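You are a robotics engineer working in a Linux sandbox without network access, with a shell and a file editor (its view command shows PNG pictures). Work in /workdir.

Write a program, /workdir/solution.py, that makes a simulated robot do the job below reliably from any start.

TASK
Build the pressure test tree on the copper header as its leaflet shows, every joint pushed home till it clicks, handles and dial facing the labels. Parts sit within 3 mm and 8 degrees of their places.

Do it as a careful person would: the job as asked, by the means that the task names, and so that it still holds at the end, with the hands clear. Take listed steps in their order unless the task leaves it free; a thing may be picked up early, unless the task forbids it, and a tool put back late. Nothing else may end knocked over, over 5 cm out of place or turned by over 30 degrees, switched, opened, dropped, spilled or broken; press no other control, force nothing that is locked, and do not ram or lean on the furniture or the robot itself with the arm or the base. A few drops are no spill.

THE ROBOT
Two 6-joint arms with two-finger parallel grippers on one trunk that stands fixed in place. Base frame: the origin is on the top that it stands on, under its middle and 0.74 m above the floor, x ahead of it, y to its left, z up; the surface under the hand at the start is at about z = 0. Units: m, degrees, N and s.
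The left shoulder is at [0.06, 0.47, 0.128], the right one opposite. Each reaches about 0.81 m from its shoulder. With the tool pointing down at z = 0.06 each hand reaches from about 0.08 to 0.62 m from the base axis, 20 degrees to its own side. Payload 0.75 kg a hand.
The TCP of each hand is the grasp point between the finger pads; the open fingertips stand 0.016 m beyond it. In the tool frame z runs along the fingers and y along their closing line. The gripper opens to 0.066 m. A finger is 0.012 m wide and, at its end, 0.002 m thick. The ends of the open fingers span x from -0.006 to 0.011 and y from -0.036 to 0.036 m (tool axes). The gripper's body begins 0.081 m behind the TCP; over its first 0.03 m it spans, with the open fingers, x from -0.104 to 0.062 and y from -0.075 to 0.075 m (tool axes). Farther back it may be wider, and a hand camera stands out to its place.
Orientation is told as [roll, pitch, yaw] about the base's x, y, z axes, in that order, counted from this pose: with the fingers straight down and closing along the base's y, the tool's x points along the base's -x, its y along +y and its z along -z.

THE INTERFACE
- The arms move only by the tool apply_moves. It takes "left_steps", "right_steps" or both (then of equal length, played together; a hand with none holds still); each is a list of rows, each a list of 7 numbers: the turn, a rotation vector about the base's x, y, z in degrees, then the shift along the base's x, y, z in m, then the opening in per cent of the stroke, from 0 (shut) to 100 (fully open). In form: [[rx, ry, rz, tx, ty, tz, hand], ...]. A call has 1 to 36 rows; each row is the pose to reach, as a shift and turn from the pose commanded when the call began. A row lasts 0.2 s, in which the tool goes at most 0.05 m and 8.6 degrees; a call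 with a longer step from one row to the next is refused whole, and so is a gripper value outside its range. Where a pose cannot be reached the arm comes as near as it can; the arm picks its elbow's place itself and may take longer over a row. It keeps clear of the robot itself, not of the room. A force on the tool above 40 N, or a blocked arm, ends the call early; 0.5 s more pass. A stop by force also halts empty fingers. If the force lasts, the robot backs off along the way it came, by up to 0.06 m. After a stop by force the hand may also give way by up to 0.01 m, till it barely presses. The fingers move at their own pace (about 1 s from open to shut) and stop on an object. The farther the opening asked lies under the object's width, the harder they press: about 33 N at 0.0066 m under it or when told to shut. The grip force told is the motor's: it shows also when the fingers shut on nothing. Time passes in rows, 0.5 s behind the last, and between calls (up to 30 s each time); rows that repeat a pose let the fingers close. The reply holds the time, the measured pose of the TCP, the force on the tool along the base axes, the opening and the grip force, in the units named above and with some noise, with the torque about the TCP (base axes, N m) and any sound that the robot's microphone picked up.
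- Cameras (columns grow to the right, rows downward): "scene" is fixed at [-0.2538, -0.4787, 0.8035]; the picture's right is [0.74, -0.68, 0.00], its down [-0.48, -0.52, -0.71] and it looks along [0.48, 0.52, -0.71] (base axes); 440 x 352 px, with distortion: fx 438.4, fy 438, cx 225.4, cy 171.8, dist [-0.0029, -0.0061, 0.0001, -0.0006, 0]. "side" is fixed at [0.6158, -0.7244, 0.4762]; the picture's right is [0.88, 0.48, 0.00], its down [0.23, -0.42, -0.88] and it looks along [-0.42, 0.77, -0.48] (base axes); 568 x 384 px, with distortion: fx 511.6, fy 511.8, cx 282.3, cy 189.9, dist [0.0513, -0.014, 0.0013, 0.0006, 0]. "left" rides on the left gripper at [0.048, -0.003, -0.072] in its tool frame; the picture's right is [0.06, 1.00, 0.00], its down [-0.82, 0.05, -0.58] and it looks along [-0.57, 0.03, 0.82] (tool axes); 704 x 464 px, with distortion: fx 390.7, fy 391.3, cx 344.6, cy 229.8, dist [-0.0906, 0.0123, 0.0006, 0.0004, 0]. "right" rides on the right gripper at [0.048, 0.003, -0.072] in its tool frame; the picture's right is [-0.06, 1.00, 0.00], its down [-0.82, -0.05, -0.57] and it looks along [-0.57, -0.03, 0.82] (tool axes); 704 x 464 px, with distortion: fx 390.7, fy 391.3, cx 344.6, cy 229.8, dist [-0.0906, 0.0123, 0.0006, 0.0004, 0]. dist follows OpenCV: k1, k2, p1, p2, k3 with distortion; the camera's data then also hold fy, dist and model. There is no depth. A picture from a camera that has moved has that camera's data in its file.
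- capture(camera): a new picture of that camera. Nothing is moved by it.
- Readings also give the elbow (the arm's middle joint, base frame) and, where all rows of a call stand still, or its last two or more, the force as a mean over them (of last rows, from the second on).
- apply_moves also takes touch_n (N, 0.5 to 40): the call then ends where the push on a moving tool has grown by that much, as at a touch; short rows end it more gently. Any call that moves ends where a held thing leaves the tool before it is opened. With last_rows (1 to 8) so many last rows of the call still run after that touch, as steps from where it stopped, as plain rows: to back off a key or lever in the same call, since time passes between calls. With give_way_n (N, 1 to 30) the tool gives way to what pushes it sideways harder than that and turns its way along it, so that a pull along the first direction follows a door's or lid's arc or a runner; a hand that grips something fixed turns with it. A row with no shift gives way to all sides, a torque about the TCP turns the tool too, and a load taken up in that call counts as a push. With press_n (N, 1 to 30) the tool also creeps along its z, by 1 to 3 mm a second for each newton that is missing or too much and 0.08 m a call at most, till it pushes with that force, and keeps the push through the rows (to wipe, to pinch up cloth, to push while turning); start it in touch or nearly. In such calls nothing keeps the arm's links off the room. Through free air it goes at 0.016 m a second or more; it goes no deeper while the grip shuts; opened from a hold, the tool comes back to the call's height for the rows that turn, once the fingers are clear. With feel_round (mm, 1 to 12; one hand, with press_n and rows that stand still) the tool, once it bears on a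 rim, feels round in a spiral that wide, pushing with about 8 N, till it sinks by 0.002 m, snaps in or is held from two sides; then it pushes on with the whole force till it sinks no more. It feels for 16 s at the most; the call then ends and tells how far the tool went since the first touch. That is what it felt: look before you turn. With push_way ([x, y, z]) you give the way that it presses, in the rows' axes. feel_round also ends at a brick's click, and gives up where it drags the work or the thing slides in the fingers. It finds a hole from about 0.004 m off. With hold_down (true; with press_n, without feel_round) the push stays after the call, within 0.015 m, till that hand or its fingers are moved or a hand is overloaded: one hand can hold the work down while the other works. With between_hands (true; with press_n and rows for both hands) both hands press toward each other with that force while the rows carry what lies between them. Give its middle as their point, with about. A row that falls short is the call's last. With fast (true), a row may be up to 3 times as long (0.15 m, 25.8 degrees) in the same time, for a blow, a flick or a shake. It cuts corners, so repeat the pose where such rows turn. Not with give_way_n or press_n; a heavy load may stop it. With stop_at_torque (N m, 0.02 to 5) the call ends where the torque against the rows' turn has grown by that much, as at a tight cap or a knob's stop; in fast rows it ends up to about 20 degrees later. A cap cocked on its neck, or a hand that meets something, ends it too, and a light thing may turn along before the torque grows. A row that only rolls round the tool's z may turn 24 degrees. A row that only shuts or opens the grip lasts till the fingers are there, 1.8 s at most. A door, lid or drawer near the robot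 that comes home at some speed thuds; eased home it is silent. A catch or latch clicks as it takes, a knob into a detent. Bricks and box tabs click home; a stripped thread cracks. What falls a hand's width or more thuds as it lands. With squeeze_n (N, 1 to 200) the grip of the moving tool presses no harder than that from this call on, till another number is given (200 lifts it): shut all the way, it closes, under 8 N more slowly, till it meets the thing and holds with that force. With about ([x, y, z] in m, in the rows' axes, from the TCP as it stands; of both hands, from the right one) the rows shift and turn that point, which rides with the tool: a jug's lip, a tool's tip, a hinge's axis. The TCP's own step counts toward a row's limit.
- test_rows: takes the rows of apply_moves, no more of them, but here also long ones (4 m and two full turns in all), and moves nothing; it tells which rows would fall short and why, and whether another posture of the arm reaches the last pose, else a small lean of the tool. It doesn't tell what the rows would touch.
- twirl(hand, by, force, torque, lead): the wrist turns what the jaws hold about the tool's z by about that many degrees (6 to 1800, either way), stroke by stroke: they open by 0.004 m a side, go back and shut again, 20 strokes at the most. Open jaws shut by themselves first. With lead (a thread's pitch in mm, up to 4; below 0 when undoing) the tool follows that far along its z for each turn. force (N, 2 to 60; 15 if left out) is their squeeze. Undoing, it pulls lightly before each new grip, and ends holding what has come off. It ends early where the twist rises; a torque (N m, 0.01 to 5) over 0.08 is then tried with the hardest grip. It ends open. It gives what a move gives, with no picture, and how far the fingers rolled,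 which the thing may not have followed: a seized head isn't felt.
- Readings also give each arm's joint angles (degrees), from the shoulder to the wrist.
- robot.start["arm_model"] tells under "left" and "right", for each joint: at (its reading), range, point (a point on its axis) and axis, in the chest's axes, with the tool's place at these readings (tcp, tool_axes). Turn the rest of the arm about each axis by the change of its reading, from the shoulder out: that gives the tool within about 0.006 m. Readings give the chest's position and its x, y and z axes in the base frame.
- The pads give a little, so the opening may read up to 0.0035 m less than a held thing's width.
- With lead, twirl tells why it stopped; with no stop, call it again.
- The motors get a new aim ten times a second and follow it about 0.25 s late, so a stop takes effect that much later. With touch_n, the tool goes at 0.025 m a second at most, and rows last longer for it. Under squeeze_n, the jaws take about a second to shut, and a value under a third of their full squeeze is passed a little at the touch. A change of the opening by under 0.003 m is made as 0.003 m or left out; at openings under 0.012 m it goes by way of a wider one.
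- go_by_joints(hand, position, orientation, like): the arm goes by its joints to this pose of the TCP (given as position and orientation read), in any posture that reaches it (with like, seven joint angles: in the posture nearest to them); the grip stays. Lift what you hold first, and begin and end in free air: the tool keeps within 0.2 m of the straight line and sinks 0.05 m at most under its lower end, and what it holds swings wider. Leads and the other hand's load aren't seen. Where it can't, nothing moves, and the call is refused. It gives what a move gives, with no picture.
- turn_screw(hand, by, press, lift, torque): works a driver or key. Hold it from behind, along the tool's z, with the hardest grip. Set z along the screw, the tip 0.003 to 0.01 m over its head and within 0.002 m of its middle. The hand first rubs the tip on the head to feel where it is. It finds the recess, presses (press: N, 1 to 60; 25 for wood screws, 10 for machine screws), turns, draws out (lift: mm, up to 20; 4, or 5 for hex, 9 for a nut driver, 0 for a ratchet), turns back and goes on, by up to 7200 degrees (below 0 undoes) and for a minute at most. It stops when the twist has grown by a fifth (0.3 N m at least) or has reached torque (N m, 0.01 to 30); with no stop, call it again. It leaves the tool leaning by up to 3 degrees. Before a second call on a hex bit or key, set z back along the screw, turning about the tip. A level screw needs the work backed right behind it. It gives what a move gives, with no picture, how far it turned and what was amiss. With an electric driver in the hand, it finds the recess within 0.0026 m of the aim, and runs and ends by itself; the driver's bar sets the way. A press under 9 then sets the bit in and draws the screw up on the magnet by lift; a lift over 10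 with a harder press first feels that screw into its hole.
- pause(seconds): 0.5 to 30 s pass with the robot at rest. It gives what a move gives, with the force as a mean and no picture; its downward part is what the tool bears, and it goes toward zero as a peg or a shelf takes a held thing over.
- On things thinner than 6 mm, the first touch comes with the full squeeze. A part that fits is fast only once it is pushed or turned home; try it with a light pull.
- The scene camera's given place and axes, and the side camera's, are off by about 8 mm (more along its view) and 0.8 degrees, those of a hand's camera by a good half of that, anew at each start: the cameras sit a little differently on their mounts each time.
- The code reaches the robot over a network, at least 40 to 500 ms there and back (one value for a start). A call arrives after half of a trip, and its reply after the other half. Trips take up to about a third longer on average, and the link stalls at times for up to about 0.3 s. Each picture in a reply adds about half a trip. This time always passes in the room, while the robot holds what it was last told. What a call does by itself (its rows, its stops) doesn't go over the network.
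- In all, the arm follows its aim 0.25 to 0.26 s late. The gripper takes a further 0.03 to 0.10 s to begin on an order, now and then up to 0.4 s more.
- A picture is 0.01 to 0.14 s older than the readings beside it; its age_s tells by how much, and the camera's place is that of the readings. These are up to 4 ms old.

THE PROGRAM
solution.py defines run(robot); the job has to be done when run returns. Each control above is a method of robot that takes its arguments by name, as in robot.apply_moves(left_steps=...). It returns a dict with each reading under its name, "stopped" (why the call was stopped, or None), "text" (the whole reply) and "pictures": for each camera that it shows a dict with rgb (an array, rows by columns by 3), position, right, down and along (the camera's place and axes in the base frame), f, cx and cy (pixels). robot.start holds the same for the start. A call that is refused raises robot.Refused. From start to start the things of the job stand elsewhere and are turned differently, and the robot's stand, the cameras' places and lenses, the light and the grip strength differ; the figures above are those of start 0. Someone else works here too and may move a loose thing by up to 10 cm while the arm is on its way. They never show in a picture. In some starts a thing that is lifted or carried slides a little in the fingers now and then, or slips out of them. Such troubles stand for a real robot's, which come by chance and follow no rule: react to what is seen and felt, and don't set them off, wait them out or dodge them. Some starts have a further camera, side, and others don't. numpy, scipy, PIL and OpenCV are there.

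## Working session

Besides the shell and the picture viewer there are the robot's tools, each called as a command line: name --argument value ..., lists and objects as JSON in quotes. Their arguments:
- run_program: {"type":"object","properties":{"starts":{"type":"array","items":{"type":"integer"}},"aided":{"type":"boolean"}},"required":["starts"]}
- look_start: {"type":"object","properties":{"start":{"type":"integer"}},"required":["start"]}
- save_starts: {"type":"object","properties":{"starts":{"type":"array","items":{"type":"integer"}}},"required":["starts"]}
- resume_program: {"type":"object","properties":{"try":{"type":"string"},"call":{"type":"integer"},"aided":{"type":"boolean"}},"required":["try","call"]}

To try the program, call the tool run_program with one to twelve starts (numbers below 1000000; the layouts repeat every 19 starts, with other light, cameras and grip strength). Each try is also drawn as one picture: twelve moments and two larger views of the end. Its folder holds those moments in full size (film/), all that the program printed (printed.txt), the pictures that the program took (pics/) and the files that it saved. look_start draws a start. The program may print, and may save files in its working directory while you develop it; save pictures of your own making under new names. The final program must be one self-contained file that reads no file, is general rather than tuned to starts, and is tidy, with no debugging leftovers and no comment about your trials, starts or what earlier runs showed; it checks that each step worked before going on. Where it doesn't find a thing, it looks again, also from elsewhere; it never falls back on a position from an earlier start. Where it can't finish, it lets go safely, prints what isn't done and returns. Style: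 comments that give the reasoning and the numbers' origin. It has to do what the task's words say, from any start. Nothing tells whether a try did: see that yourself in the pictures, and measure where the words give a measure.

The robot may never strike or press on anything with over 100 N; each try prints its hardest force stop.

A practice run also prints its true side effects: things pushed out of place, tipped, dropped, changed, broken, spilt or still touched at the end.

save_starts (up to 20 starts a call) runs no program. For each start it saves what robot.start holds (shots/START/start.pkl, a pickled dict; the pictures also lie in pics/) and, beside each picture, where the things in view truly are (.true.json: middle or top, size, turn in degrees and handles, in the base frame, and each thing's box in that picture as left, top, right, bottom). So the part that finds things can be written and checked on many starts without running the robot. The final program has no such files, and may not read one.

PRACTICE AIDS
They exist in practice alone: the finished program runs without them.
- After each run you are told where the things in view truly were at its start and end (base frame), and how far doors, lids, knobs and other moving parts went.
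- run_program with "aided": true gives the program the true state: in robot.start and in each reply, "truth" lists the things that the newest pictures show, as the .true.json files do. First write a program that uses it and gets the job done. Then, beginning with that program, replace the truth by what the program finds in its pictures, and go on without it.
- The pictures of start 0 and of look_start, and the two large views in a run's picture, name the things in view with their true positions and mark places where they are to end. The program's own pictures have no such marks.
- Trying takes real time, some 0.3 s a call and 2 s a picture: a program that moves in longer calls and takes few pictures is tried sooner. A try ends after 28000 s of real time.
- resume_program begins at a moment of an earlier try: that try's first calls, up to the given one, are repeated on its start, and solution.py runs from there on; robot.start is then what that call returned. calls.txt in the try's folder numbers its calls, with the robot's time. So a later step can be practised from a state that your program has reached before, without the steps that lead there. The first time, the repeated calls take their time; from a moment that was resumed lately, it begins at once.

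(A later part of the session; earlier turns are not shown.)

```bash
cd /workdir; cat dev/src/65_plan.py dev/src/70_job.py
```

```text
# --------------------------------------------------------------------------------------------------------- planning

STAND_OFF = 60 * MM                                 # a hand comes and goes this far along its fingers
LIFT = 45 * MM                                      # a part is lifted this far, which also clears its socket by 25 mm
SIGHT_LINE = np.array([-0.5, 0, 0.866])             # from the camera to the pads, in the tool's axes
GRIP_SPOT = 3 * MM                                  # the middle of the pads lies at this x in the tool


def flattened(pose):
    """A gauge that seems to lie nearly flat does so: its bright bezel blends with the bench, which feigns a lean."""
    up, middle = pose[:3, X] * np.sign(pose[Z, X]), carry(pose, [UP * GAUGE.middle])[0]
    if up[Z] < np.cos(12 * DEG) or middle[Z] > 16 * MM:
        return pose
    return nudge(shift(*middle[:2], 11 * MM), np.r_[np.cross(up, UP), 0, 0, 0]) @ shift(*-middle) @ pose


def grasps(part, pose, leans):
    """Tool poses in the part's frame, with width, opening and dislike. At no lean the tool points down the axis."""
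    found, down = [], np.arctan2(-pose[Z, Y], -pose[Z, X])
    for height, width, dislike, *headings in part.kind.holds:
        heading, lean, flip, depth, spare = grid(headings[0] if headings else down + around(15), np.multiply(leans, DEG),
                                                 (0, 1), np.array([5, 9, 13]) * MM, np.array([8, 15]) * MM)
        tool = shift(z=height * MM) @ pointing(heading, lean, flip) @ shift(-GRIP_SPOT, 0, depth - FINGERTIP[Z])
        # Shallow grips may squeeze a round part out, and tight openings may land on it. Held along its axis, a part
        # touches only the very tips and can rock between them. Seen end on, it hides how it leans.
        dislike = (dislike + 0.6 * ((13 * MM - depth) / (8 * MM)) ** 2 + 0.9 * (spare < 10 * MM) + 0.3 * np.cos(lean) ** 2
                   + 0.6 * (tool[:, Z, :3] @ SIGHT_LINE) ** 4)
        found.append((tool, np.full(len(tool), width * MM), np.minimum(width * MM + spare, STROKE), dislike))
    return [np.concatenate(column) for column in zip(*found)]


def fits_fingers(part, tools, widths, openings):
    """Whether the fingers can come, and shut though 2 mm astray, without meeting a handle, shoulder or the like."""
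    skin, fits = carry(inv(tools), part.shape.skin), np.ones(len(tools), bool)
    astray = np.array([[2, 0, -2], [-2, 0, -2]]) * MM
    coming = np.outer([0, 12, 24, 36], UP) * MM
    for values, shifts, least in ((widths, astray, -1.4 * MM), (openings, coming, 2.5 * MM)):
        for value in np.unique(values):
            points = skin[values == value][:, None] + shifts[:, None]
            distance = finger_shape(round(value / MM, 1)).distance(points.reshape(-1, 3))
            fits[values == value] &= distance.reshape(len(points), -1).min(1) > least
    return fits & (skin[..., Z].min(1) > BODY[:, Z].max() + 8 * MM)


def with_ways(tools, back=STAND_OFF, lift=LIFT):
    """Each tool pose, followed by those on the way back along the fingers and on the way up."""
    return np.stack([tools, tools @ shift(z=-back / 4), tools @ shift(z=-back), shift(z=lift) @ tools], 1)


def joint_strain(arm, tools):
    """The strain that the joints' ranges alone put on each row of tool poses; a wrist must not flip within a row."""
    joints = arm.joints_for(tools)
    table = np.tile(AMPLE, (len(tools), 1))
    table[:, SLACK] = np.where(abs(np.diff(joints, axis=1)).max((1, 2)) < 45 * DEG, slack(joints).min(1), 0)
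    return strain(table)


def room_strain(arm, tools, openings, things):
    """The strain that the bench and the things add to that."""
    joints, openings = arm.joints_for(tools), np.broadcast_to(openings, len(tools))
    table = np.zeros((len(tools), len(LEAST)))
    for opening in np.unique(openings):
        rows = clearances(arm, joints[openings == opening].reshape(-1, 6), opening, things)
        table[openings == opening] = rows.reshape(-1, tools.shape[1], len(LEAST)).min(1)
    table[:, SLACK] = AMPLE[SLACK]
    return strain(table)


def seat_strain(arm, tools, widths, openings, things):
    """The same at a socket, which the fingers must also clear while they are shut on the part."""
    return np.maximum(room_strain(arm, tools[:, :1], widths, things), room_strain(arm, tools, openings, things))


def cheapest(costs, more, most=3000):
    """The least total, and its index, of known costs and further ones that are slow to reckon."""
    order = np.argsort(costs)[:min(most, np.isfinite(costs).sum())]
    best = np.inf, None
    for batch in np.array_split(order, len(order) // 100 + 1):
        if not len(batch) or costs[batch[0]] > best[0] - 0.05:
            break
        totals = costs[batch] + more(batch)
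        if totals.min() < best[0]:
            best = totals.min(), batch[totals.argmin()]
    return best


def shun(part, tools):
    """An added cost for tool poses like those that have failed, so that something else gets tried."""
    steps = [travel(tool, tools) / np.repeat([30 * DEG, 15 * MM], 3) for tool in part.missed]
    return sum(1.5 * np.exp(-(step ** 2).sum(1)) for step in steps)


def seat_choices(part, place):
    """Poses of a part in its socket, and their dislike: a keyed part that is set in askew must be turned later."""
    yaws = around(15)
    return shift(z=part.kind.play) @ place @ turn(Z, yaws), part.kind.keyed * (yaws != 0) * (1.2 + abs(yaws) / np.pi)


class Pick:
    def __init__(self, arm, cost, pose, grasp, width, opening):
        self.arm, self.cost, self.pose, self.grasp, self.width, self.opening = arm, cost, pose, grasp, width, opening


def possible_picks(arm, part, pose, leans, things):
    """The grasps with which the arm can take the part where it is, with width, opening and cost."""
    tools, widths, openings, costs = grasps(part, pose, leans)
    pointing_down = -(pose @ tools)[:, Z, Z]
    costs = costs + shun(part, pose @ tools) + np.where(pointing_down > (-0.1 if abs(pose[Z, Z]) > 0.7 else 0.4), 0, np.inf)
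    for test in (lambda i: joint_strain(arm, with_ways(pose @ tools[i])),
                 lambda i: np.where(carry(pose @ tools[i], [FINGERTIP])[:, 0, Z] > LEAST[TIPS_BENCH], 0, np.inf),
                 lambda i: room_strain(arm, with_ways(pose @ tools[i])[:, :2], openings[i], things),
                 lambda i: np.where(fits_fingers(part, tools[i], widths[i], openings[i]), 0, np.inf)):
        left = np.flatnonzero(np.isfinite(costs))
        for batch in np.array_split(left, len(left) // 400 + 1) if len(left) else ():
            costs[batch] += test(batch)
    left = np.argsort(costs)[:min(np.isfinite(costs).sum(), 600)]
    return tools[left], widths[left], openings[left], costs[left]


def plan_pick(arm, part, pose, place, things):
    """The best pick from which the part can go straight into its place, and the best of any; each may be None."""
    direct, any_pick = [], []
    for told in [pose, pose @ part.kind.end_for_end] if part.either_end and pose[Z, Z] < 0.9 else [pose]:
        tools, widths, openings, costs = possible_picks(arm, part, told, range(0, 181, 15), things)
        if not len(costs):
            continue
        best = (costs + 2 * (1 + (told @ tools)[:, Z, Z])).argmin()     # upright tools can lay it down most freely
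        any_pick.append(Pick(arm, costs[best], told, tools[best], widths[best], openings[best]))
        seats, dislikes = seat_choices(part, place)
        i, j = grid(np.arange(len(tools)), np.arange(len(seats)))
        ways = with_ways(seats[j] @ tools[i])
        cost, k = cheapest(costs[i] + dislikes[j] + joint_strain(arm, ways),
                           lambda k: seat_strain(arm, ways[k], widths[i[k]], openings[i[k]], things))
        if k is not None:
            direct.append(Pick(arm, cost, told, tools[i[k]], widths[i[k]], openings[i[k]]))
    return best_of(direct), best_of(any_pick)


def best_of(picks):
    return min(filter(None, picks), key=lambda pick: pick.cost, default=None)


def plan_seat(arm, part, held, opening, place, things):
    """The best pose in its socket for a part that lies so in the hand, or None."""
    seats, dislikes = seat_choices(part, place)
    ways = with_ways(seats @ inv(held))
    swing = abs(arm.joints_for(ways[:, -1]) - arm.joints).max(1)
    _, k = cheapest(dislikes + 0.15 * swing + joint_strain(arm, ways),
                    lambda k: seat_strain(arm, ways[k], arm.opening, opening, things))
    return None if k is None else seats[k]


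def plan_twist(arm, part, pose, angle, things):
    """The best pick for turning a seated part by the angle or a share of it, and the angle that it allows."""
    leans = (0, 10, 20, 30, 45, 60) + (75, 90) * part.home          # by then, another part may stand on it
    tools, widths, openings, costs = possible_picks(arm, part, pose, leans, things)
    if not len(costs):
        return None, 0
    angles = np.array([angle * share for share in (1, 0.75, 0.5, 0.3)] + [(angle - 2 * np.pi * np.sign(angle)) * share
                                                                          for share in (1, 0.7, 0.5)])
    angles = angles[(abs(angles) < 200 * DEG) & (abs(wrap(angle - angles)) < abs(angle))]
    i, j = grid(np.arange(len(tools)), np.arange(len(angles)))
    arc = pose @ turn(Z, np.outer(angles[j], np.linspace(0, 1, 9))) @ tools[i, None]
    ways = np.concatenate([arc, arc[:, -1:] @ shift(z=-STAND_OFF)], 1)
    rest = abs(wrap(angle - angles))
    cost, k = cheapest(costs[i] + (2 * (rest > DEG) + rest + 0.1 * abs(angles))[j] + joint_strain(arm, ways),
                       lambda k: room_strain(arm, ways[k], openings[i[k]], things))
    if k is None:
        return None, 0
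    return Pick(arm, cost, pose, tools[i[k]], widths[i[k]], openings[i[k]]), angles[j[k]]


def plan_touch(arm, part, point, stroke, things):
    """The cost of the best pose from which the shut fingertips, set on a point, can make a stroke; and that pose."""
    heading, lean, roll = grid(around(30), np.array([0, 8, 16, 24, 32, 45]) * DEG, around(30))
    tools = shift(*point) @ pointing(heading, lean) @ turn(Z, roll) @ shift(*-FINGERTIP)
    ways = with_ways(tools)
    ways[:, 1] = shift(*stroke) @ tools
    costs = (lean / (25 * DEG)) ** 2 + 0.1 * abs(arm.joints_for(tools)[:, 5]) + shun(part, tools) + joint_strain(arm, ways)
    cost, k = cheapest(costs, lambda k: room_strain(arm, ways[k], 0, things))
    return cost, None if k is None else tools[k]


def rest_choices(arm, part, held, opening, things, random):
    """Poses on free spots of the bench in which the arm can let the part go: a mixed lot, the easier ones first."""
    spots = BENCH[(BENCH[:, X] > 0.1) & (BENCH[:, X] < 0.47)][::3]
    room = np.min([shape.distance(carry(inv(pose), spots * [1, 1, 0] + [0, 0, 10 * MM])) - margin
                   for shape, pose, _, margin in things], 0)
    spots = spots[room > 62 * MM]
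    rests = np.array([rest for rests in part.kind.rests if rests is not STANDING for rest in rests])
    if not part.kind.keyed:
        rests = rests @ turn(Z, around(20))
    rests = rests[np.argsort((rests @ inv(held))[:, Z, Z])[:1]]
    tips = carry(rests @ inv(held), finger_points(opening))[..., Z].min()
    spot, yaw = grid(np.arange(len(spots)), around(30))
    poses = shift(*spots[spot, :2].T, max(2 * MM, 3 * MM - tips)) @ turn(Z, yaw) @ rests
    ways = with_ways(poses @ inv(held))
    costs = joint_strain(arm, ways) + 3 * norm(spots[spot] - arm.tool[:3, 3], axis=1) + random.random(len(ways))
    order = np.argsort(costs)[:min(np.isfinite(costs).sum(), 600)]
    if not len(order):
        return poses[order]
    costs = costs[order] + room_strain(arm, ways[order], opening, things)
    return poses[order[np.argsort(costs)[:np.isfinite(costs).sum()]]]


# -------------------------------------------------------------------------------------------------------- the bench

# Where the bench has not been surveyed, the hands keep over all that can stand on it (pipes: 72 mm), and before a
# leaflet that is taken to run along its whole far side, from 0.4 m on. Both reach from y = 0 to the right.
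UNSEEN_PARTS = Shape(300).box((-200, 800), (-1800, 0), (-10, 85), WOOD)
UNSEEN_LEAFLET = Shape(300).hull([(400 + x, y, z) for x, z in ((0, 0), LEAFLET_TOP, (400, 0), (400, LEAFLET_TOP[1]))
                                  for y in (-1800, 0)], WHITE)
# The bench ends at stud walls. The left one can be as near as the left arm's foot allows, and is 0.63 m from the header.
SIDE_WALL = Shape(300).box((-400, 900), (0, 200), (0, 900), WOOD)
BACK_WALL = Shape(300).box((690, 900), (-900, 900), (0, 900), WOOD)
# To the right lies the next job. Its round trim plate is nearest; this is the room that it takes, from the header.
NEXT_JOB = Shape(20).lathe([(0, 0, STEEL), (87, 0, STEEL), (87, 34, STEEL), (0, 34)], at=(-15, -480, 0)).box(
    (105, 155), (-545, -430), (0, 38), STEEL)
PARKED_ARM = Shape(100).box((-60, 390), (-80, 80), (240, 600), BLACK)
PARKING = {"left": shift(0.27, 0.45, 0.27), "right": shift(0.27, -0.47, 0.27)}
HEADER_MARKS = np.c_[tuple(grid([-48, 0], [-85, -42, 0, 42, 85], [35]))] * MM
BENCH = np.c_[tuple(grid(np.arange(0.05, 0.56, 0.02), np.arange(-0.5, 0.51, 0.02), [0.015]))]


class Bench:
    """What is known of the bench, and how the arms get about on it and look at it."""

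    def __init__(self, robot):
        self.link = Link(robot)
        self.arms = [Arm(self.link, hand) for hand in HANDS]
        self.parts = parts_in_order()
        self.fixtures = {"trunk": (TRUNK, np.eye(4))}
        self.bounds = [(UNSEEN_PARTS, shift(y=0.9)), (UNSEEN_LEAFLET, shift(y=0.9)), (SIDE_WALL, shift(y=0.575)),
                       (BACK_WALL, np.eye(4))]
        self.doubt = 30 * MM                        # how far from its reading a hand may be, till it is calibrated
        self.header = None
        self.random = np.random.default_rng(0)

    def scenery(self, *but):
        """Shapes and poses of all that is known to show in pictures."""
        return [*self.fixtures.values(),
                *((part.shape, part.pose) for part in self.parts if part.pose is not None and part not in but)]

    def obstacles(self, arm, *but):
        parked = (PARKED_ARM, shift(y=PARKING[self.other(arm).hand][Y, 3]))
        loose = [NEXT_JOB, *(part.shape for part in self.parts if not part.seated)]
        known = [(shape, pose, shape in loose, self.doubt + 8 * MM * (shape in (LEAFLET, TRUNK)))
                 for shape, pose in [*self.scenery(*but), *self.bounds, parked]]
        return known + [(part.shape, part.last_pose, True, 15 * MM) for part in self.parts
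                        if part.pose is None and part.about_there and part not in but]

    # ---- getting about

    def other(self, arm):
        return self.arms[self.arms[0] is arm]

    def park(self, arm):
        """Before its own shoulder, out of the other arm's way."""
        joints = arm.joints_for(PARKING[arm.hand] @ FINGERS_DOWN)
        return abs(arm.joints - joints).max() < 8 * DEG or self.move(arm, joints)

    def move(self, arm, goal, load=None, but=()):
        """Takes the arm through free air to these joints; tells whether it got there."""
        path = find_path(arm, goal, self.obstacles(arm, *but), load, self.random)
        return path is not None and arm.follow(path, 30 * MM if load is None else 20 * MM)

    def go(self, arm, goal, **options):
        return self.park(self.other(arm)) and self.move(arm, goal, **options)

    # ---- looking

    def viewpoints(self, arm, points, distances, most_lean):
        """Chance postures in which the arm's camera looks at some of the points, and which of them each one sees."""
        n, draw = 3000, self.random.uniform
        tool = pointing(draw(-np.pi, np.pi, n), draw(0, most_lean, n)) @ turn(Z, draw(-np.pi, np.pi, n))
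        # The fingers leave the upper part of the picture free, so the aim is a little above its middle.
        aimed = carry(tool @ arm.mount, [[0, -0.15, 1]] * draw(*distances, (n, 1, 1)))[:, 0]
        joints = arm.joints_for(shift(*(self.random.choice(points, n) - aimed).T) @ tool)
        joints = joints[slack(joints) > 8 * DEG][:500]
        table = clearances(arm, joints, STROKE, self.obstacles(arm))
        joints = joints[(table[:, :SLACK].min(1) > 20 * MM)
                        & (abs(arm.tool_at(joints)[:, Y, 3] - SHOULDER[arm.hand][Y, 3]) < 0.65)]
        camera = arm.tool_at(joints) @ arm.mount
        seen = carry(inv(camera), points)
        sees = arm.in_sight(seen) & (norm(seen, axis=-1) < 1.2 * distances[1])
        return joints, sees, (camera[:, None, Z, 3] - points[:, Z]) / norm(seen, axis=-1)

    def tour(self, stops):
        """Takes a picture at each of the (arm, joints), the nearest next."""
        views = []
        for arm in self.arms:
            left = [joints for owner, joints in stops if owner is arm]
            while left:
                joints = left.pop(int(np.argmin(abs(left - arm.joints).max(1))))
                if self.go(arm, joints):
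                    arm.set_opening(STROKE)
                    views.append(arm.look(close=False))
        return views

    def survey(self, points, distances=(0.24, 0.33), most=18):
        """Pictures that together show each of the points twice, from at least 45 degrees above."""
        options = [(arm, joints, sees & (steep > 0.7)) for arm in self.arms
                   for joints, sees, steep in zip(*self.viewpoints(arm, points, distances, 45 * DEG))]
        sights, wanted, stops = np.array([option[2] for option in options]), np.full(len(points), 2), []
        while options and len(stops) < most and (sights @ wanted).max() > 0.02 * len(points):
            best = (sights @ wanted).argmax()
            stops.append(options[best][:2])
            wanted = np.maximum(wanted - sights[best], 0)
            sights[best] = False
        return self.tour(stops)

    def look_around(self, arm, points, count):
        """Pictures of the points from postures that differ as much as may be."""
        joints, sees, steep = self.viewpoints(arm, points, (0.19, 0.3), 90 * DEG)
        joints = joints[(sees.mean(1) >= 0.8) & (steep.min(1) > 0.4)]
        chosen = list(joints[:1])
        while 0 < len(chosen) < count:
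            chosen.append(joints[norm((joints[:, None] - chosen) * [2, 2, 2, 1, 1.5, 0.5], axis=2).min(1).argmax()])
        return self.tour([(arm, posture) for posture in chosen])

    def calibrate(self):
        """Surveys the bench, finds the header and calibrates both arms on it. Gives all the pictures."""
        for arm in self.arms:
            arm.set_opening(STROKE)
            arm.mind_fingers(arm.look(close=False))
        views = []
        for _ in range(3):
            views += self.survey(BENCH)
            if all(measure_mount(arm, [view for view in views if view.arm is arm][-6:]) for arm in self.arms):
                for view in views:
                    sight_header(view)
                if any(view.header for view in views):
                    break
        else:
            raise Stuck("the header was not found")
        for _ in range(3):
            header, good = calibrate(self.arms, views)
            short = [arm for arm in self.arms if sum(view.arm is arm for view in good) < 11]
            if not short:
                break
            for arm in short:
                fresh = self.look_around(arm, carry(header, HEADER_MARKS), 10)
                for view in fresh:
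                    sight_header(view)
                views += fresh
            header, _ = calibrate(self.arms, views)
            for view in views:
                sight_header(view, header)
        self.header, good = calibrate(self.arms, views)
        if min(sum(view.arm is arm for view in good) for arm in self.arms) < 6:
            raise Stuck("the arms could not be calibrated")
        self.fixtures["header"], self.doubt = (HEADER, self.header), 0
        return views

    def find_fixtures(self, views):
        """Finds the pipes' block and the peg strip, which are screwed down square to the header, and the leaflet."""
        heading, side = np.arctan2(self.header[Y, X], self.header[X, X]), self.header[Y, 3]
        for name, shape in (("block", PIPE_BLOCK), ("strip", PEG_STRIP)):
            top = top_view(views, shape.hulls[0][2][:, Z].max(), pine)
            for known, pose in self.fixtures.values():
                top[known.distance(carry(inv(pose), MAP_PLACES)).reshape(MAP_SIZE) < 12 * MM] = pine(0)
            pose, contrast = find_border(top, rectangle(shape), heading, 0)
            if contrast > 0.12:
                self.fixtures[name] = shape, pose
        # Beyond 0.5 m to the header's right stands another job, which is not surveyed.
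        self.bounds[0] = UNSEEN_PARTS, shift(y=side - 0.5)
        self.bounds[2] = SIDE_WALL, shift(y=max(0.575, side + 0.62))
        self.bounds.append((NEXT_JOB, self.header))
        half = LEAFLET_WIDTH / 2
        pose, contrast = find_border(top_view(views, 0, paper), [(25, half), (0, half), (0, -half), (25, -half)],
                                     heading, 12 * DEG)
        if contrast > 0.5:
            self.fixtures["leaflet"] = LEAFLET, pose
            self.bounds[1] = UNSEEN_LEAFLET, shift(y=side - 0.48)

    def find_parts(self, views, parts):
        """Seeks the parts, first for clear finds, which then hide what lies behind them, then for weaker ones."""
        for enough in (0.55, 0.35):
            missing = [part for part in parts if part.pose is None]
            maps = [view.material_maps() * ~view.hidden(self.scenery()) for view in views if missing]
            for part in missing:
                hints = [] if part.last_pose is None else [part.last_pose]
                if part.kind is PIPE and "block" in self.fixtures:
                    hints.extend(self.fixtures["block"][1] @ BLOCK_HOLES)
                part.pose = find_part(part, views, maps, self.scenery(), enough, hints)

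    def centre_block(self):
        """Three pipes in a row of its holes tell the block's place better than its faint edges do. The strip, whose
        ends are as faint, is in line with it."""
        pipes = [part.pose[:3, 3] for part in self.parts if part.kind is PIPE and part.pose is not None]
        if "block" in self.fixtures and len(pipes) == 3:
            pose = self.fixtures["block"][1]
            x, y, _ = carry(inv(pose), pipes).T
            if np.ptp(y) < 8 * MM:
                pose = pose @ shift(x.mean(), y.mean() - np.sign(y.mean()) * BLOCK_HOLES[0, Y, 3])
                self.fixtures["block"] = PIPE_BLOCK, pose
                if "strip" in self.fixtures:
                    self.fixtures["strip"] = PEG_STRIP, pose @ shift(y=(inv(pose) @ self.fixtures["strip"][1])[Y, 3])
```

```bash
cd /workdir; sed -n 1,260p dev/src/80_work.py
```

```text
# ---------------------------------------------------------------------------------------------------------- the job

FACING = 3 * DEG                                    # of the 8 allowed; the push may turn a part by 2 more
RIM = JOINT_DEPTH * MM                              # how high over its place a part is as it meets its socket
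ENTERED = RIM - 4.5 * MM                            # any lower, it is past the socket's chamfer
# The right end of a valve meets its pipe's seal 13 mm over its place and clicks from 6 mm; the other end just slides on.
SLID_ON = 4 * MM
NEARLY = 4 * MM                                     # a part that bears this near its seal will not tip when let go
DRAG = 20 * MM
TIGHT = 2.5                                         # a pick costs this much with about two clearances at their least


def grip_height(held):
    """The height on a held part's axis that lies between the pads."""
    return (inv(held) @ [GRIP_SPOT, 0, 6 * MM, 1])[Z]


def note(*words):  # DEV
    pass  # DEV
# DEV
# DEV
class Job(Bench):
    def place(self, part):
        """Where the part belongs."""
        return self.header @ shift(0, SOCKET_SIDE[part.stack] * SOCKET_SPACING * MM, part.kind.mouth - RIM)

    def yaw(self, part):
        turned = inv(self.header) @ part.pose
        return np.arctan2(turned[Y, X], turned[X, X])

    def height(self, part):
        return (part.pose - self.place(part))[Z, 3]

    def in_socket(self, part):
        return (part.pose is not None and norm((part.pose - self.place(part))[:2, 3]) < 6 * MM
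                and abs(self.height(part)) < ENTERED and part.pose[Z, Z] > np.cos(13 * DEG))

    # ---- measuring

    def sight(self, views, part, guess, turns, shifts):
        """How well close pictures show the part about where it is guessed, and its pose there, or None."""
        others = self.scenery(part)
        pose, _, found, length = fit_outline(views, part.shape, guess, trust(guess, turns, shifts, part.kind.middle),
                                             others, (10, 8, 6, 4, 3, 3))
        score = found * np.sqrt(match(views, part.shape, pose, others)[0]) * (length > 15)
        note("  sight", part.name, travel(guess, pose), found, length, score)
        return score, pose if score > 0.3 else None

    def check_bench(self, view, part):
        """Measures a loose part anew, and those beside it: someone may have moved them."""
        for other in self.parts:
            if (other is not part and other.pose is not None and not other.seated and view.shows(other.middle())
                    and norm(other.middle() - part.middle()) < 0.1
                    and match([view], other.shape, other.pose, self.scenery(other))[1] > 0.6):
                _, pose = self.sight([view], other, other.pose, 2 * DEG, 2 * MM)
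                other.pose = other.pose if pose is None else pose
        part.lose()
        _, part.pose = self.sight([view], part, part.last_pose, 3 * DEG, np.array([4, 4, 2]) * MM)

    def check_socket(self, view, part):
        """Measures a part that should stand in its socket. Its height was felt, and shows poorly from above."""
        part.lose()
        _, part.pose = self.sight([view], part, part.last_pose, np.array([2, 2, 12]) * DEG, np.array([2, 2, 0.7]) * MM)
        part.seated = self.in_socket(part)
        if part.pose is not None:  # DEV
            note("  socket", (part.pose - self.place(part))[:3, 3] / MM, self.yaw(part) / DEG, np.arccos(part.pose[Z, Z]) / DEG)

    def in_hand(self, view, part, guess):
        """The held part's pose in the tool, as far as the picture shows it.

        The pads keep it centred, but let it slide and swing between them.
        """
        to_camera, others, spot = inv(view.arm.mount), view.staged(self.scenery(part)), grip_height(guess)
        pivot = shift(*carry(guess, [[0, 0, spot]])[0])

        def staging(pose):
            return [(part.shape, to_camera @ pose), *others]

        def fit(swing, slide):
            start = pivot @ turn(Y, swing * DEG) @ inv(pivot) @ guess @ shift(z=slide * MM)
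            weight = trust(start, np.array([4, 7, 4]) * DEG, np.array([4, 0.7, 4]) * MM, spot)
            weight[2, :] = weight[:, 2] = 0
            weight[2, 2] = (10 * DEG) ** -2
            pose, _, found, length = fit_outline([view], part.shape, start, weight, (), (12, 9, 6, 4, 3, 3), staging)
            score = found * np.sqrt(view.colour_match(staging(pose))[0]) * (length > 25)
            # A part seldom moves in the fingers, so it takes a clearly longer match of outlines to say that it has.
            return score * length / (1.15 if swing or slide else 1), score, pose

        fits = [fit(0, slide) for slide in (0, -7, 7, -14, 14)]
        if max(fits, key=first)[1] < 0.45:
            fits += [fit(swing, slide) for swing in (-40, -20, 20, 40) for slide in (-10, 0, 10)]
        _, score, pose = max(fits, key=first)
        note("  in hand", travel(guess, pose), score)
        return pose if score > 0.28 else guess

    def view_socket(self, part):
        """The part's pose in its socket, or None. Pictures from several sides show how high it stands."""
        place, views = self.place(part), []
        for arm in sorted(self.arms, key=lambda arm: norm((arm.tool - place)[:3, 3])):
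            if len(views) < 3:
                views += self.look_around(arm, carry(place, on_axis(15, part.kind.length / MM)), 4)
        guesses = [shift(z=height) @ place @ turn(Z, yaw) for yaw in (around(30) if part.kind.keyed else [0])
                   for height in ([0] if part.home else np.arange(0, RIM, 6 * MM))]
        if not views:
            return None
        guesses.sort(key=lambda guess: -match(views, part.shape, guess, self.scenery(part))[0])
        return max((self.sight(views, part, guess, np.array([4, 4, 15]) * DEG, np.array([3, 3, 5]) * MM)
                    for guess in guesses[:6]), key=first)[1]

    def find_in_socket(self, part):
        part.pose = self.view_socket(part)
        part.seated = self.in_socket(part)
        if part.seated and part.kind is VALVE and self.height(part) < SLID_ON:
            part.pose, part.seated, part.either_end = part.pose @ VALVE.end_for_end, False, False

    def search(self, part):
        """Looks for a part with new pictures: where it last was, then all over the bench, then from nearer by."""
        last, rounds = part.last_pose, [(BENCH, (0.24, 0.36), 18), (BENCH, (0.18, 0.26), 30)]
        if last is not None:
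            rounds.insert(0, (BENCH[norm((BENCH - part.middle(last))[:, :2], axis=1) < 0.17], (0.24, 0.33), 6))
        for points, distances, most in rounds:
            if last is not None and norm((last - self.place(part))[:2, 3]) < 30 * MM and last[Z, 3] > 30 * MM:
                self.find_in_socket(part)
            if part.pose is None:
                self.find_parts(self.survey(points, distances, most), [part])
                if part.pose is not None and part.kind is VALVE and last is not None and part.pose[:3, Z] @ last[:3, Z] < 0:
                    part.pose = part.pose @ VALVE.end_for_end
            if part.pose is not None:
                return
        raise Stuck(f"the {part.name} was not found")

    # ---- handling

    def back_off(self, arm, opening, tool):
        """Lets go and draws back along the fingers, to the stand-off from this pose."""
        arm.set_opening(opening)
        arm.close_in(tool @ shift(z=-STAND_OFF), -tool[:3, Z], (40,), tries=1, watch=False)

    def lift(self, arm, height):
        arm.close_in(shift(z=height) @ arm.tool, UP, (20,), tries=1, watch=False)

    def draw_out(self, arm, part, depth, opening):
        """Draws the held part up out of a hole, or lets go of it if it jams; tells whether it came.

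        The shoulder starts late, by its play, which tilts the tool, and a part jams at 2 degrees. So each step aims
        only 4 mm above where the tool has got to.
        """
        start = arm.tool
        for _ in range(25):
            risen = (arm.tool - start)[Z, 3]
            if risen > depth:
                return True
            if arm.close_in(shift(z=risen + 4 * MM) @ start, UP, (), tries=1):
                break
            note("  drawn", travel(start, arm.tool), arm.reading("wrist_force"))
        part.lose()
        self.back_off(arm, opening, arm.tool)
        return False

    def take(self, part, pick, measure):
        """Comes to the part, measuring it twice on the way, and shuts the fingers on it; tells whether they hold it."""
        arm, planned, spot = pick.arm, pick.pose @ pick.grasp, [[0, 0, pick.grasp[Z, 3]]]
        arm.set_opening(STROKE)
        if not self.go(arm, arm.joints_for(planned @ shift(z=-STAND_OFF))):
            part.missed.append(planned)
            return False
        for short, stations, tries in ((30 * MM, (14,), 1), (0, (19, 11, 6, 3), 4)):
            measure(arm.look(), part)
            if part.pose is None:
                break
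            if not part.kind.keyed:
                part.pose = part.pose @ turn(Z, -gap(pick.pose, part.pose)[Z])
            # The tool keeps the planned turn, for which its clearances were reckoned.
            moved = (carry(part.pose, spot) - carry(pick.pose, spot))[0]
            if norm(moved) > 7 * MM or norm(gap(pick.pose, part.pose)[:3]) > 12 * DEG:
                break
            arm.set_opening(pick.opening)
            if arm.close_in(shift(*moved) @ planned @ shift(z=-short), planned[:3, Z], stations, tries):
                part.bumps += 1
                note("  touched", arm.reading("wrist_force"), travel(shift(*moved) @ planned, arm.tool))
                break
        else:
            note("  at grasp", travel(shift(*moved) @ planned, arm.tool), arm.reading("wrist_force"))
            arm.set_opening(0)
            note("  grip", arm.opening / MM, pick.width / MM)
            if abs(arm.opening + 1.7 * MM - pick.width) < 4 * MM:       # the pads give by about 1.7 mm
                return True
        part.missed.append(planned)
        self.back_off(arm, max(arm.asked_opening, pick.opening), planned)
        return False

    def pick_up(self, part, pick):
        """Takes the part off the bench; gives its pose in the tool, or None."""
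        note("pick", part.name, pick.arm.hand, pick.cost, pick.grasp[:3, 3] / MM, np.arccos(-pick.grasp[Z, Z]) / DEG, pick.arm.joints_for(pick.pose @ pick.grasp) / DEG)
        part.pose = pick.pose
        if not self.take(part, pick, self.check_bench):
            return None
        held, depth = inv(pick.arm.tool) @ part.pose, RIM * (abs(part.pose[Z, Z]) > 0.9)
        if depth and not self.draw_out(pick.arm, part, depth, pick.opening):
            return None
        self.lift(pick.arm, LIFT - depth)
        return shift(y=-carry(held, [[0, 0, grip_height(held)]])[0, Y]) @ held     # the fingers have centred it

    def plan(self, part, pose, early=False):
        """The best pick that leads straight to the socket, and the best of any: when it is the part's turn, or early."""
        pose = flattened(pose) if part.kind is GAUGE else pose
        built = [] if early else [other for other in self.parts[:self.parts.index(part)] if not other.home]
        stacks = [(other.shape, self.place(other), False, 0) for other in built]
        picks = [plan_pick(arm, part, pose, self.place(part), self.obstacles(arm, part, *built) + stacks) for arm in self.arms]
        return [best_of(column) for column in zip(*picks)]

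    def think_again(self, part, deed):
        """No plan was found. The part may have been measured wrong, so it is looked for anew, twice at most."""
        part.dead_ends += 1
        if part.dead_ends > 2:
            raise Stuck(f"no hand can {deed} the {part.name}")
        note("THINK AGAIN", deed)
        part.lose()

    def touch(self, part, point, stroke):
        """Cost, tool pose and arm of the best way to make a stroke with the shut fingertips."""
        return min(((*plan_touch(arm, part, point, stroke, self.obstacles(arm, part)), arm) for arm in self.arms), key=first)

    def drag(self, part):
        """Draws a part that no hand can get round a little way into the open, with the shut fingertips on its top."""
        skin, others, options = carry(part.pose, part.shape.skin), self.scenery(part), []
        spots = carry(part.pose, np.outer([0.2, 0.5, 0.8], UP) * part.kind.length) + UP * 0.1
        spots[:, Z] -= [part.shape.cast(carry(inv(part.pose), [spot])[0], -part.pose[Z:Z + 1, :3])[0][0] for spot in spots]
        for strokes, stroke in product((1, 2.5), turn(Z, around(45))[:, :3, X] * DRAG):
            free = all(shape.distance(carry(inv(pose), skin + stroke)).min() > 0 for shape, pose in others)
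            pick = free and self.plan(part, shift(*strokes * stroke) @ part.pose, early=True)[1]
            for spot in spots[np.isfinite(spots[:, Z])] if pick else ():
                cost, tool, arm = self.touch(part, spot, stroke)
                options.append((pick.cost + cost + strokes + norm(spot - part.middle()) / DRAG, tool, arm, stroke))
        cost, tool, arm, stroke = min(options, key=first, default=[np.inf] * 4)
        if cost == np.inf:
            return self.think_again(part, "get at")
        note("drag", arm.hand, cost, stroke / MM, np.arccos(-tool[Z, Z]) / DEG)
        part.missed.append(tool)
        arm.set_opening(0)
        if self.go(arm, arm.joints_for(shift(z=LIFT) @ tool)):
            arm.close_in(tool, -UP, (28, 18, 10, 4))
            arm.play(np.zeros((4, 6)), press_n=3, push_way=[0, 0, -1])
            note("  on top", travel(tool, arm.tool), arm.reading("wrist_force"))
            arm.play(np.outer(np.linspace(0.1, 1, 10), np.r_[0, 0, 0, 1.2 * stroke]), press_n=2, push_way=[0, 0, -1])
            note("  dragged", travel(tool, arm.tool), arm.reading("wrist_force"))
            self.lift(arm, LIFT)
            part.lose()

    def set_aside(self, part):
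        """Moves a part into the open beforehand, if the stacks that come before it would bar the way to it."""
        for _ in range(6):
            if part.pose is None:
                self.search(part)
            later = self.plan(part, part.pose)[1]
            if later and later.cost < TIGHT:
                return
            now = self.plan(part, part.pose, early=True)[1]
            if later and (not now or later.cost < now.cost + 1):
                return
```

```bash
cd /workdir; sed -n 261,480p dev/src/80_work.py; cat dev/wrapper.py; cat tmp/ed.py
```

```text
            if not now:
                self.drag(part)
            elif (held := self.pick_up(part, now)) is not None:
                self.lay_down(part, now, self.in_hand(now.arm.look(), part, held))

    def bring(self, part):
        """Picks the part up and sets it loosely into its socket, or else down where that can be done from."""
        direct, any_pick = self.plan(part, part.pose)
        pick = direct or any_pick
        if pick is None or part.bumps >= 3 and abs(part.pose[Z, Z]) < 0.7:      # it lies against something unseen
            part.bumps = 0
            return self.drag(part)
        arm, held, seat, tries = pick.arm, self.pick_up(part, pick), None, 0
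        if held is None:
            return
        for _ in range(10):
            if not arm.holding or tries == 3:       # more would only drag at the stack
                break
            seen = self.in_hand(arm.look(), part, held)
            moved, held = travel(held, seen), seen
            part.pose = arm.tool @ held
            if seat is None or norm(moved[:3]) > 6 * DEG or norm(moved[3:]) > 6 * MM:
                seat = plan_seat(arm, part, held, pick.opening, self.place(part), self.obstacles(arm, part))
                if seat is None:
                    break
                if not self.carry_to(arm, part, held, shift(z=LIFT) @ seat):
                    seat = None
                continue
            bears = self.insert(arm, part, held, seat)
            height, tries = self.height(part), tries + 1
            if not arm.holding:
                break
            if part.kind is VALVE and height < SLID_ON and not bears:
                note("reversed")
                part.either_end, held, seat = False, held @ VALVE.end_for_end, None
            elif bears and height < part.kind.play + NEARLY and self.in_socket(part):
                part.pose = shift(z=height - part.kind.play) @ seat if part.kind is VALVE else seat
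                self.back_off(arm, pick.opening, arm.tool)
                arm.set_opening(STROKE)
                return self.check_socket(arm.look(), part)
            if not self.draw_out(arm, part, RIM - height, pick.opening):
                return
            self.lift(arm, LIFT + part.kind.play - max(RIM, height))
        self.lay_down(part, pick, held)

    def carry_to(self, arm, part, held, pose):
        return self.move(arm, arm.joints_for(pose @ inv(held)), carry(held, part.shape.skin[::3]), [part])

    def insert(self, arm, part, held, seat):
        """Lowers the held part into its socket in small steps; tells whether it came to bear, well short of the click."""
        home, felt = shift(z=-part.kind.play) @ seat @ inv(held), False
        arm.close_in(shift(z=RIM + 2 * MM) @ home, -UP, (16, 10, 6, 3))
        bearing = 4.5 + np.clip(arm.load, 0, 3)                     # the joints' friction reads as up to 3 N
        log = [travel(home, arm.tool)[3:] / MM, arm.load]  # DEV
        for _ in range(20):
            part.pose = arm.tool @ held
            height = self.height(part)
            if height < (SLID_ON if part.kind is VALVE else -5 * MM) or not arm.holding or self.link.clicked:
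                break
            if arm.load < bearing:
                arm.close_in(shift(z=height - (3.5 if height > 6 * MM else 2) * MM) @ home, -UP, (), tries=1)
            elif part.kind.play + NEARLY < height < RIM + 8 * MM and not felt:      # on the rim, or cocked in the mouth
                arm.play(np.zeros((3, 6)), press_n=6, feel_round=5 if height > ENTERED else 2, push_way=[0, 0, -1])
                felt = True
                log.append("felt")  # DEV
            else:
                break
            log.append("%.1f/%.0f" % (travel(home, arm.tool)[5] / MM, arm.load))  # DEV
        note("  insert", *log, travel(home, arm.tool), arm.reading("wrist_force"))
        return arm.load >= bearing or self.link.clicked

    def lay_down(self, part, pick, held):
        """Lays the held part on a free spot, if possible on one from which a hand can take it to its socket.

        Failing that, it goes back to where it was taken from.
        """
        arm, opening, choices = pick.arm, pick.opening, []
        for pose in rest_choices(arm, part, held, opening, self.obstacles(arm, part), self.random)[:40] if arm.holding else ():
            direct, any_pick = self.plan(part, pose)
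            choices.append((direct.cost if direct else 10 + (any_pick.cost if any_pick else 10), pose))
            if len(choices) >= 4 and min(choices, key=first)[0] < 0.2 * len(choices):      # ever less choosy
                break
        note("  spots", *(cost for cost, _ in choices))
        for _, pose in [*sorted(choices, key=first)[:5], (0, pick.pose @ pick.grasp @ held)]:
            if arm.holding and self.carry_to(arm, part, held, shift(z=LIFT) @ pose):
                arm.close_in(shift(z=-3 * MM) @ pose @ inv(held), -UP, (32, 20, 11, 5))     # till it touches
                note("laid", part.middle(pose) / MM, travel(pose, arm.tool @ held), arm.reading("wrist_force"))
                part.pose = arm.tool @ held
                part.lose()                                         # it may roll
                return self.back_off(arm, opening, arm.tool)
        if arm.holding:
            raise Stuck(f"the {part.name} could not be laid down")
        part.pose, part.either_end = arm.tool @ held, part.kind is VALVE
        part.lose(fallen=True)
        print(f"The {part.name} slipped out of the fingers.")

    def twist(self, part):
        """Turns a seated part toward the labels, by as much as one grip allows."""
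        pose = self.place(part) @ turn(Z, self.yaw(part))
        pose = shift(*(part.middle() - part.middle(pose))) @ pose               # upright, where its middle is now
        plans = [plan_twist(arm, part, pose, -self.yaw(part), self.obstacles(arm, part)) for arm in self.arms]
        pick = best_of(pick for pick, _ in plans)
        if pick is None:
            return self.think_again(part, "turn")
        arm, angle = pick.arm, plans[self.arms.index(pick.arm)][1]
        note("twist", part.name, arm.hand, pick.cost, angle / DEG, pick.grasp[:3, 3] / MM, np.arccos(-pick.grasp[Z, Z]) / DEG)
        if not self.take(part, pick, self.check_socket):
            return
        if part.kind is VALVE:                      # round, so the fingers do not square it
            angle -= gap(pick.pose, part.pose)[Z]
        else:                                       # squared by the fingers, it slides down to its seal
            part.pose = shift(z=part.kind.play) @ self.place(part) @ turn(Z, gap(self.place(part), pick.pose)[Z])
        start, axis = arm.tool, self.place(part)
        arc = axis @ turn(Z, np.linspace(0, angle, 30)) @ inv(axis) @ start
        arm.follow(arm.joints_for(arc), 6 * MM)
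        for _ in range(3):
            short = travel(arm.tool, arc[-1])[Z]
            if abs(short) > 0.7 * DEG:
                arm.ramp(travel(arm.tool, axis @ turn(Z, short) @ inv(axis) @ arm.tool))
        note("  twisted", travel(arc[-1], arm.tool), arm.reading("wrist_force"))
        part.pose = part.pose @ turn(Z, angle)
        self.back_off(arm, pick.opening, arm.tool)
        arm.set_opening(STROKE)
        self.check_socket(arm.look(), part)

    def press(self, part):
        """Pushes a seated part home with the shut fingertips, after a last look at how it faces."""
        end = [[0, 0, part.kind.length]]
        top = carry(shift(z=self.height(part)) @ self.place(part), end)[0]
        stroke = max(self.height(part), part.kind.play) + part.kind.hollow
        _, tool, arm = self.touch(part, top, -UP * stroke)
        if tool is None:
            return self.think_again(part, "press")
        note("press", arm.hand, np.arccos(-tool[Z, Z]) / DEG)
        part.missed.append(tool)
        arm.set_opening(STROKE)
        if not self.go(arm, arm.joints_for(shift(z=LIFT) @ tool)):
            return
        self.check_socket(arm.look(), part)
        if not part.seated or part.kind.keyed and abs(self.yaw(part)) > FACING + DEG:
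            return
        # A loose part may lean by 5 degrees. The fingers go to where its top is, and then bring that onto the axis.
        tool = shift(*(carry(part.pose, end)[0] - top)) @ tool
        arm.set_opening(0)
        arm.close_in(shift(z=2 * MM - 0.6 * part.kind.hollow) @ tool, -UP, (28, 18, 10, 4))
        note("  over top", travel(tool, arm.tool), arm.reading("wrist_force"))
        part.home = arm.push_down(FINGERTIP - UP * part.kind.hollow / 2, top, min(10 * part.pushes, 30))
        part.pushes += 1
        self.lift(arm, LIFT + stroke)
        if part.home:
            part.pose = self.place(part) @ turn(Z, self.yaw(part))
        else:
            part.lose()

    def square_up(self, valve):
        """Push fits swivel, so setting a part into a valve may have turned it: it is measured again and turned back.

        This comes before that part is pushed home, after which the two would only turn together.
        """
        for _ in range(4):
            known, valve.pose = valve.pose, self.view_socket(valve)
            if not self.in_socket(valve):
                valve.pose = known
            elif abs(self.yaw(valve)) < FACING + 1.5 * DEG:
                return
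            else:
                self.twist(valve)
            valve.pose, valve.seated = valve.last_pose if valve.pose is None else valve.pose, True
        print(f"The {valve.name} could not be seen to face the labels.")

    def fit(self, part):
        """Goes on with a part, always by what was last seen of it, till it has clicked home."""
        self.link.clicked = False
        for _ in range(30):
            if part.home:
                return
            if part.pose is None:
                self.search(part)
            elif not part.seated:
                self.bring(part)
            elif part.kind.keyed and abs(self.yaw(part)) > FACING:
                self.twist(part)
            else:
                for valve in self.parts:
                    if valve.kind is VALVE and valve.home and valve.stack == part.stack:
                        self.square_up(valve)
                self.press(part)
        raise Stuck(f"the {part.name} would not go home")

    def prepare(self):
        views = self.calibrate()
        self.find_fixtures(views)
        self.find_parts(views, self.parts)
        self.centre_block()

    def let_go(self, arm):
        """Lowers whatever the hand still holds till it touches, lets it go and parks."""
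        if arm.holding:
            arm.ramp(np.r_[0, 0, 0, 0, 0, -arm.tool[Z, 3]], touch_n=8)
            self.back_off(arm, min(arm.opening + 12 * MM, STROKE), arm.tool)
        self.park(arm)


def run(robot):
    job = Job(robot)
    try:
        job.prepare()
        for part in job.parts:
            job.set_aside(part)
        for part in job.parts:
            job.fit(part)
        print("All nine parts have clicked home.")
    except (Stuck, robot.Refused) as reason:
        print(f"Stopped: {reason}. Not done: {', '.join(part.name for part in job.parts if not part.home)}.")
    for arm in job.arms:
        job.let_go(arm)
import sys; sys.path.insert(0,'/workdir/dev')
from devrun import *
def run(robot): quiet(robot)
def sub(f,a,b,n=1):
    p='/workdir/dev/src/'+f;s=open(p).read();assert s.count(a)>=1,(f,a);open(p,'w').write(s.replace(a,b,n))
```

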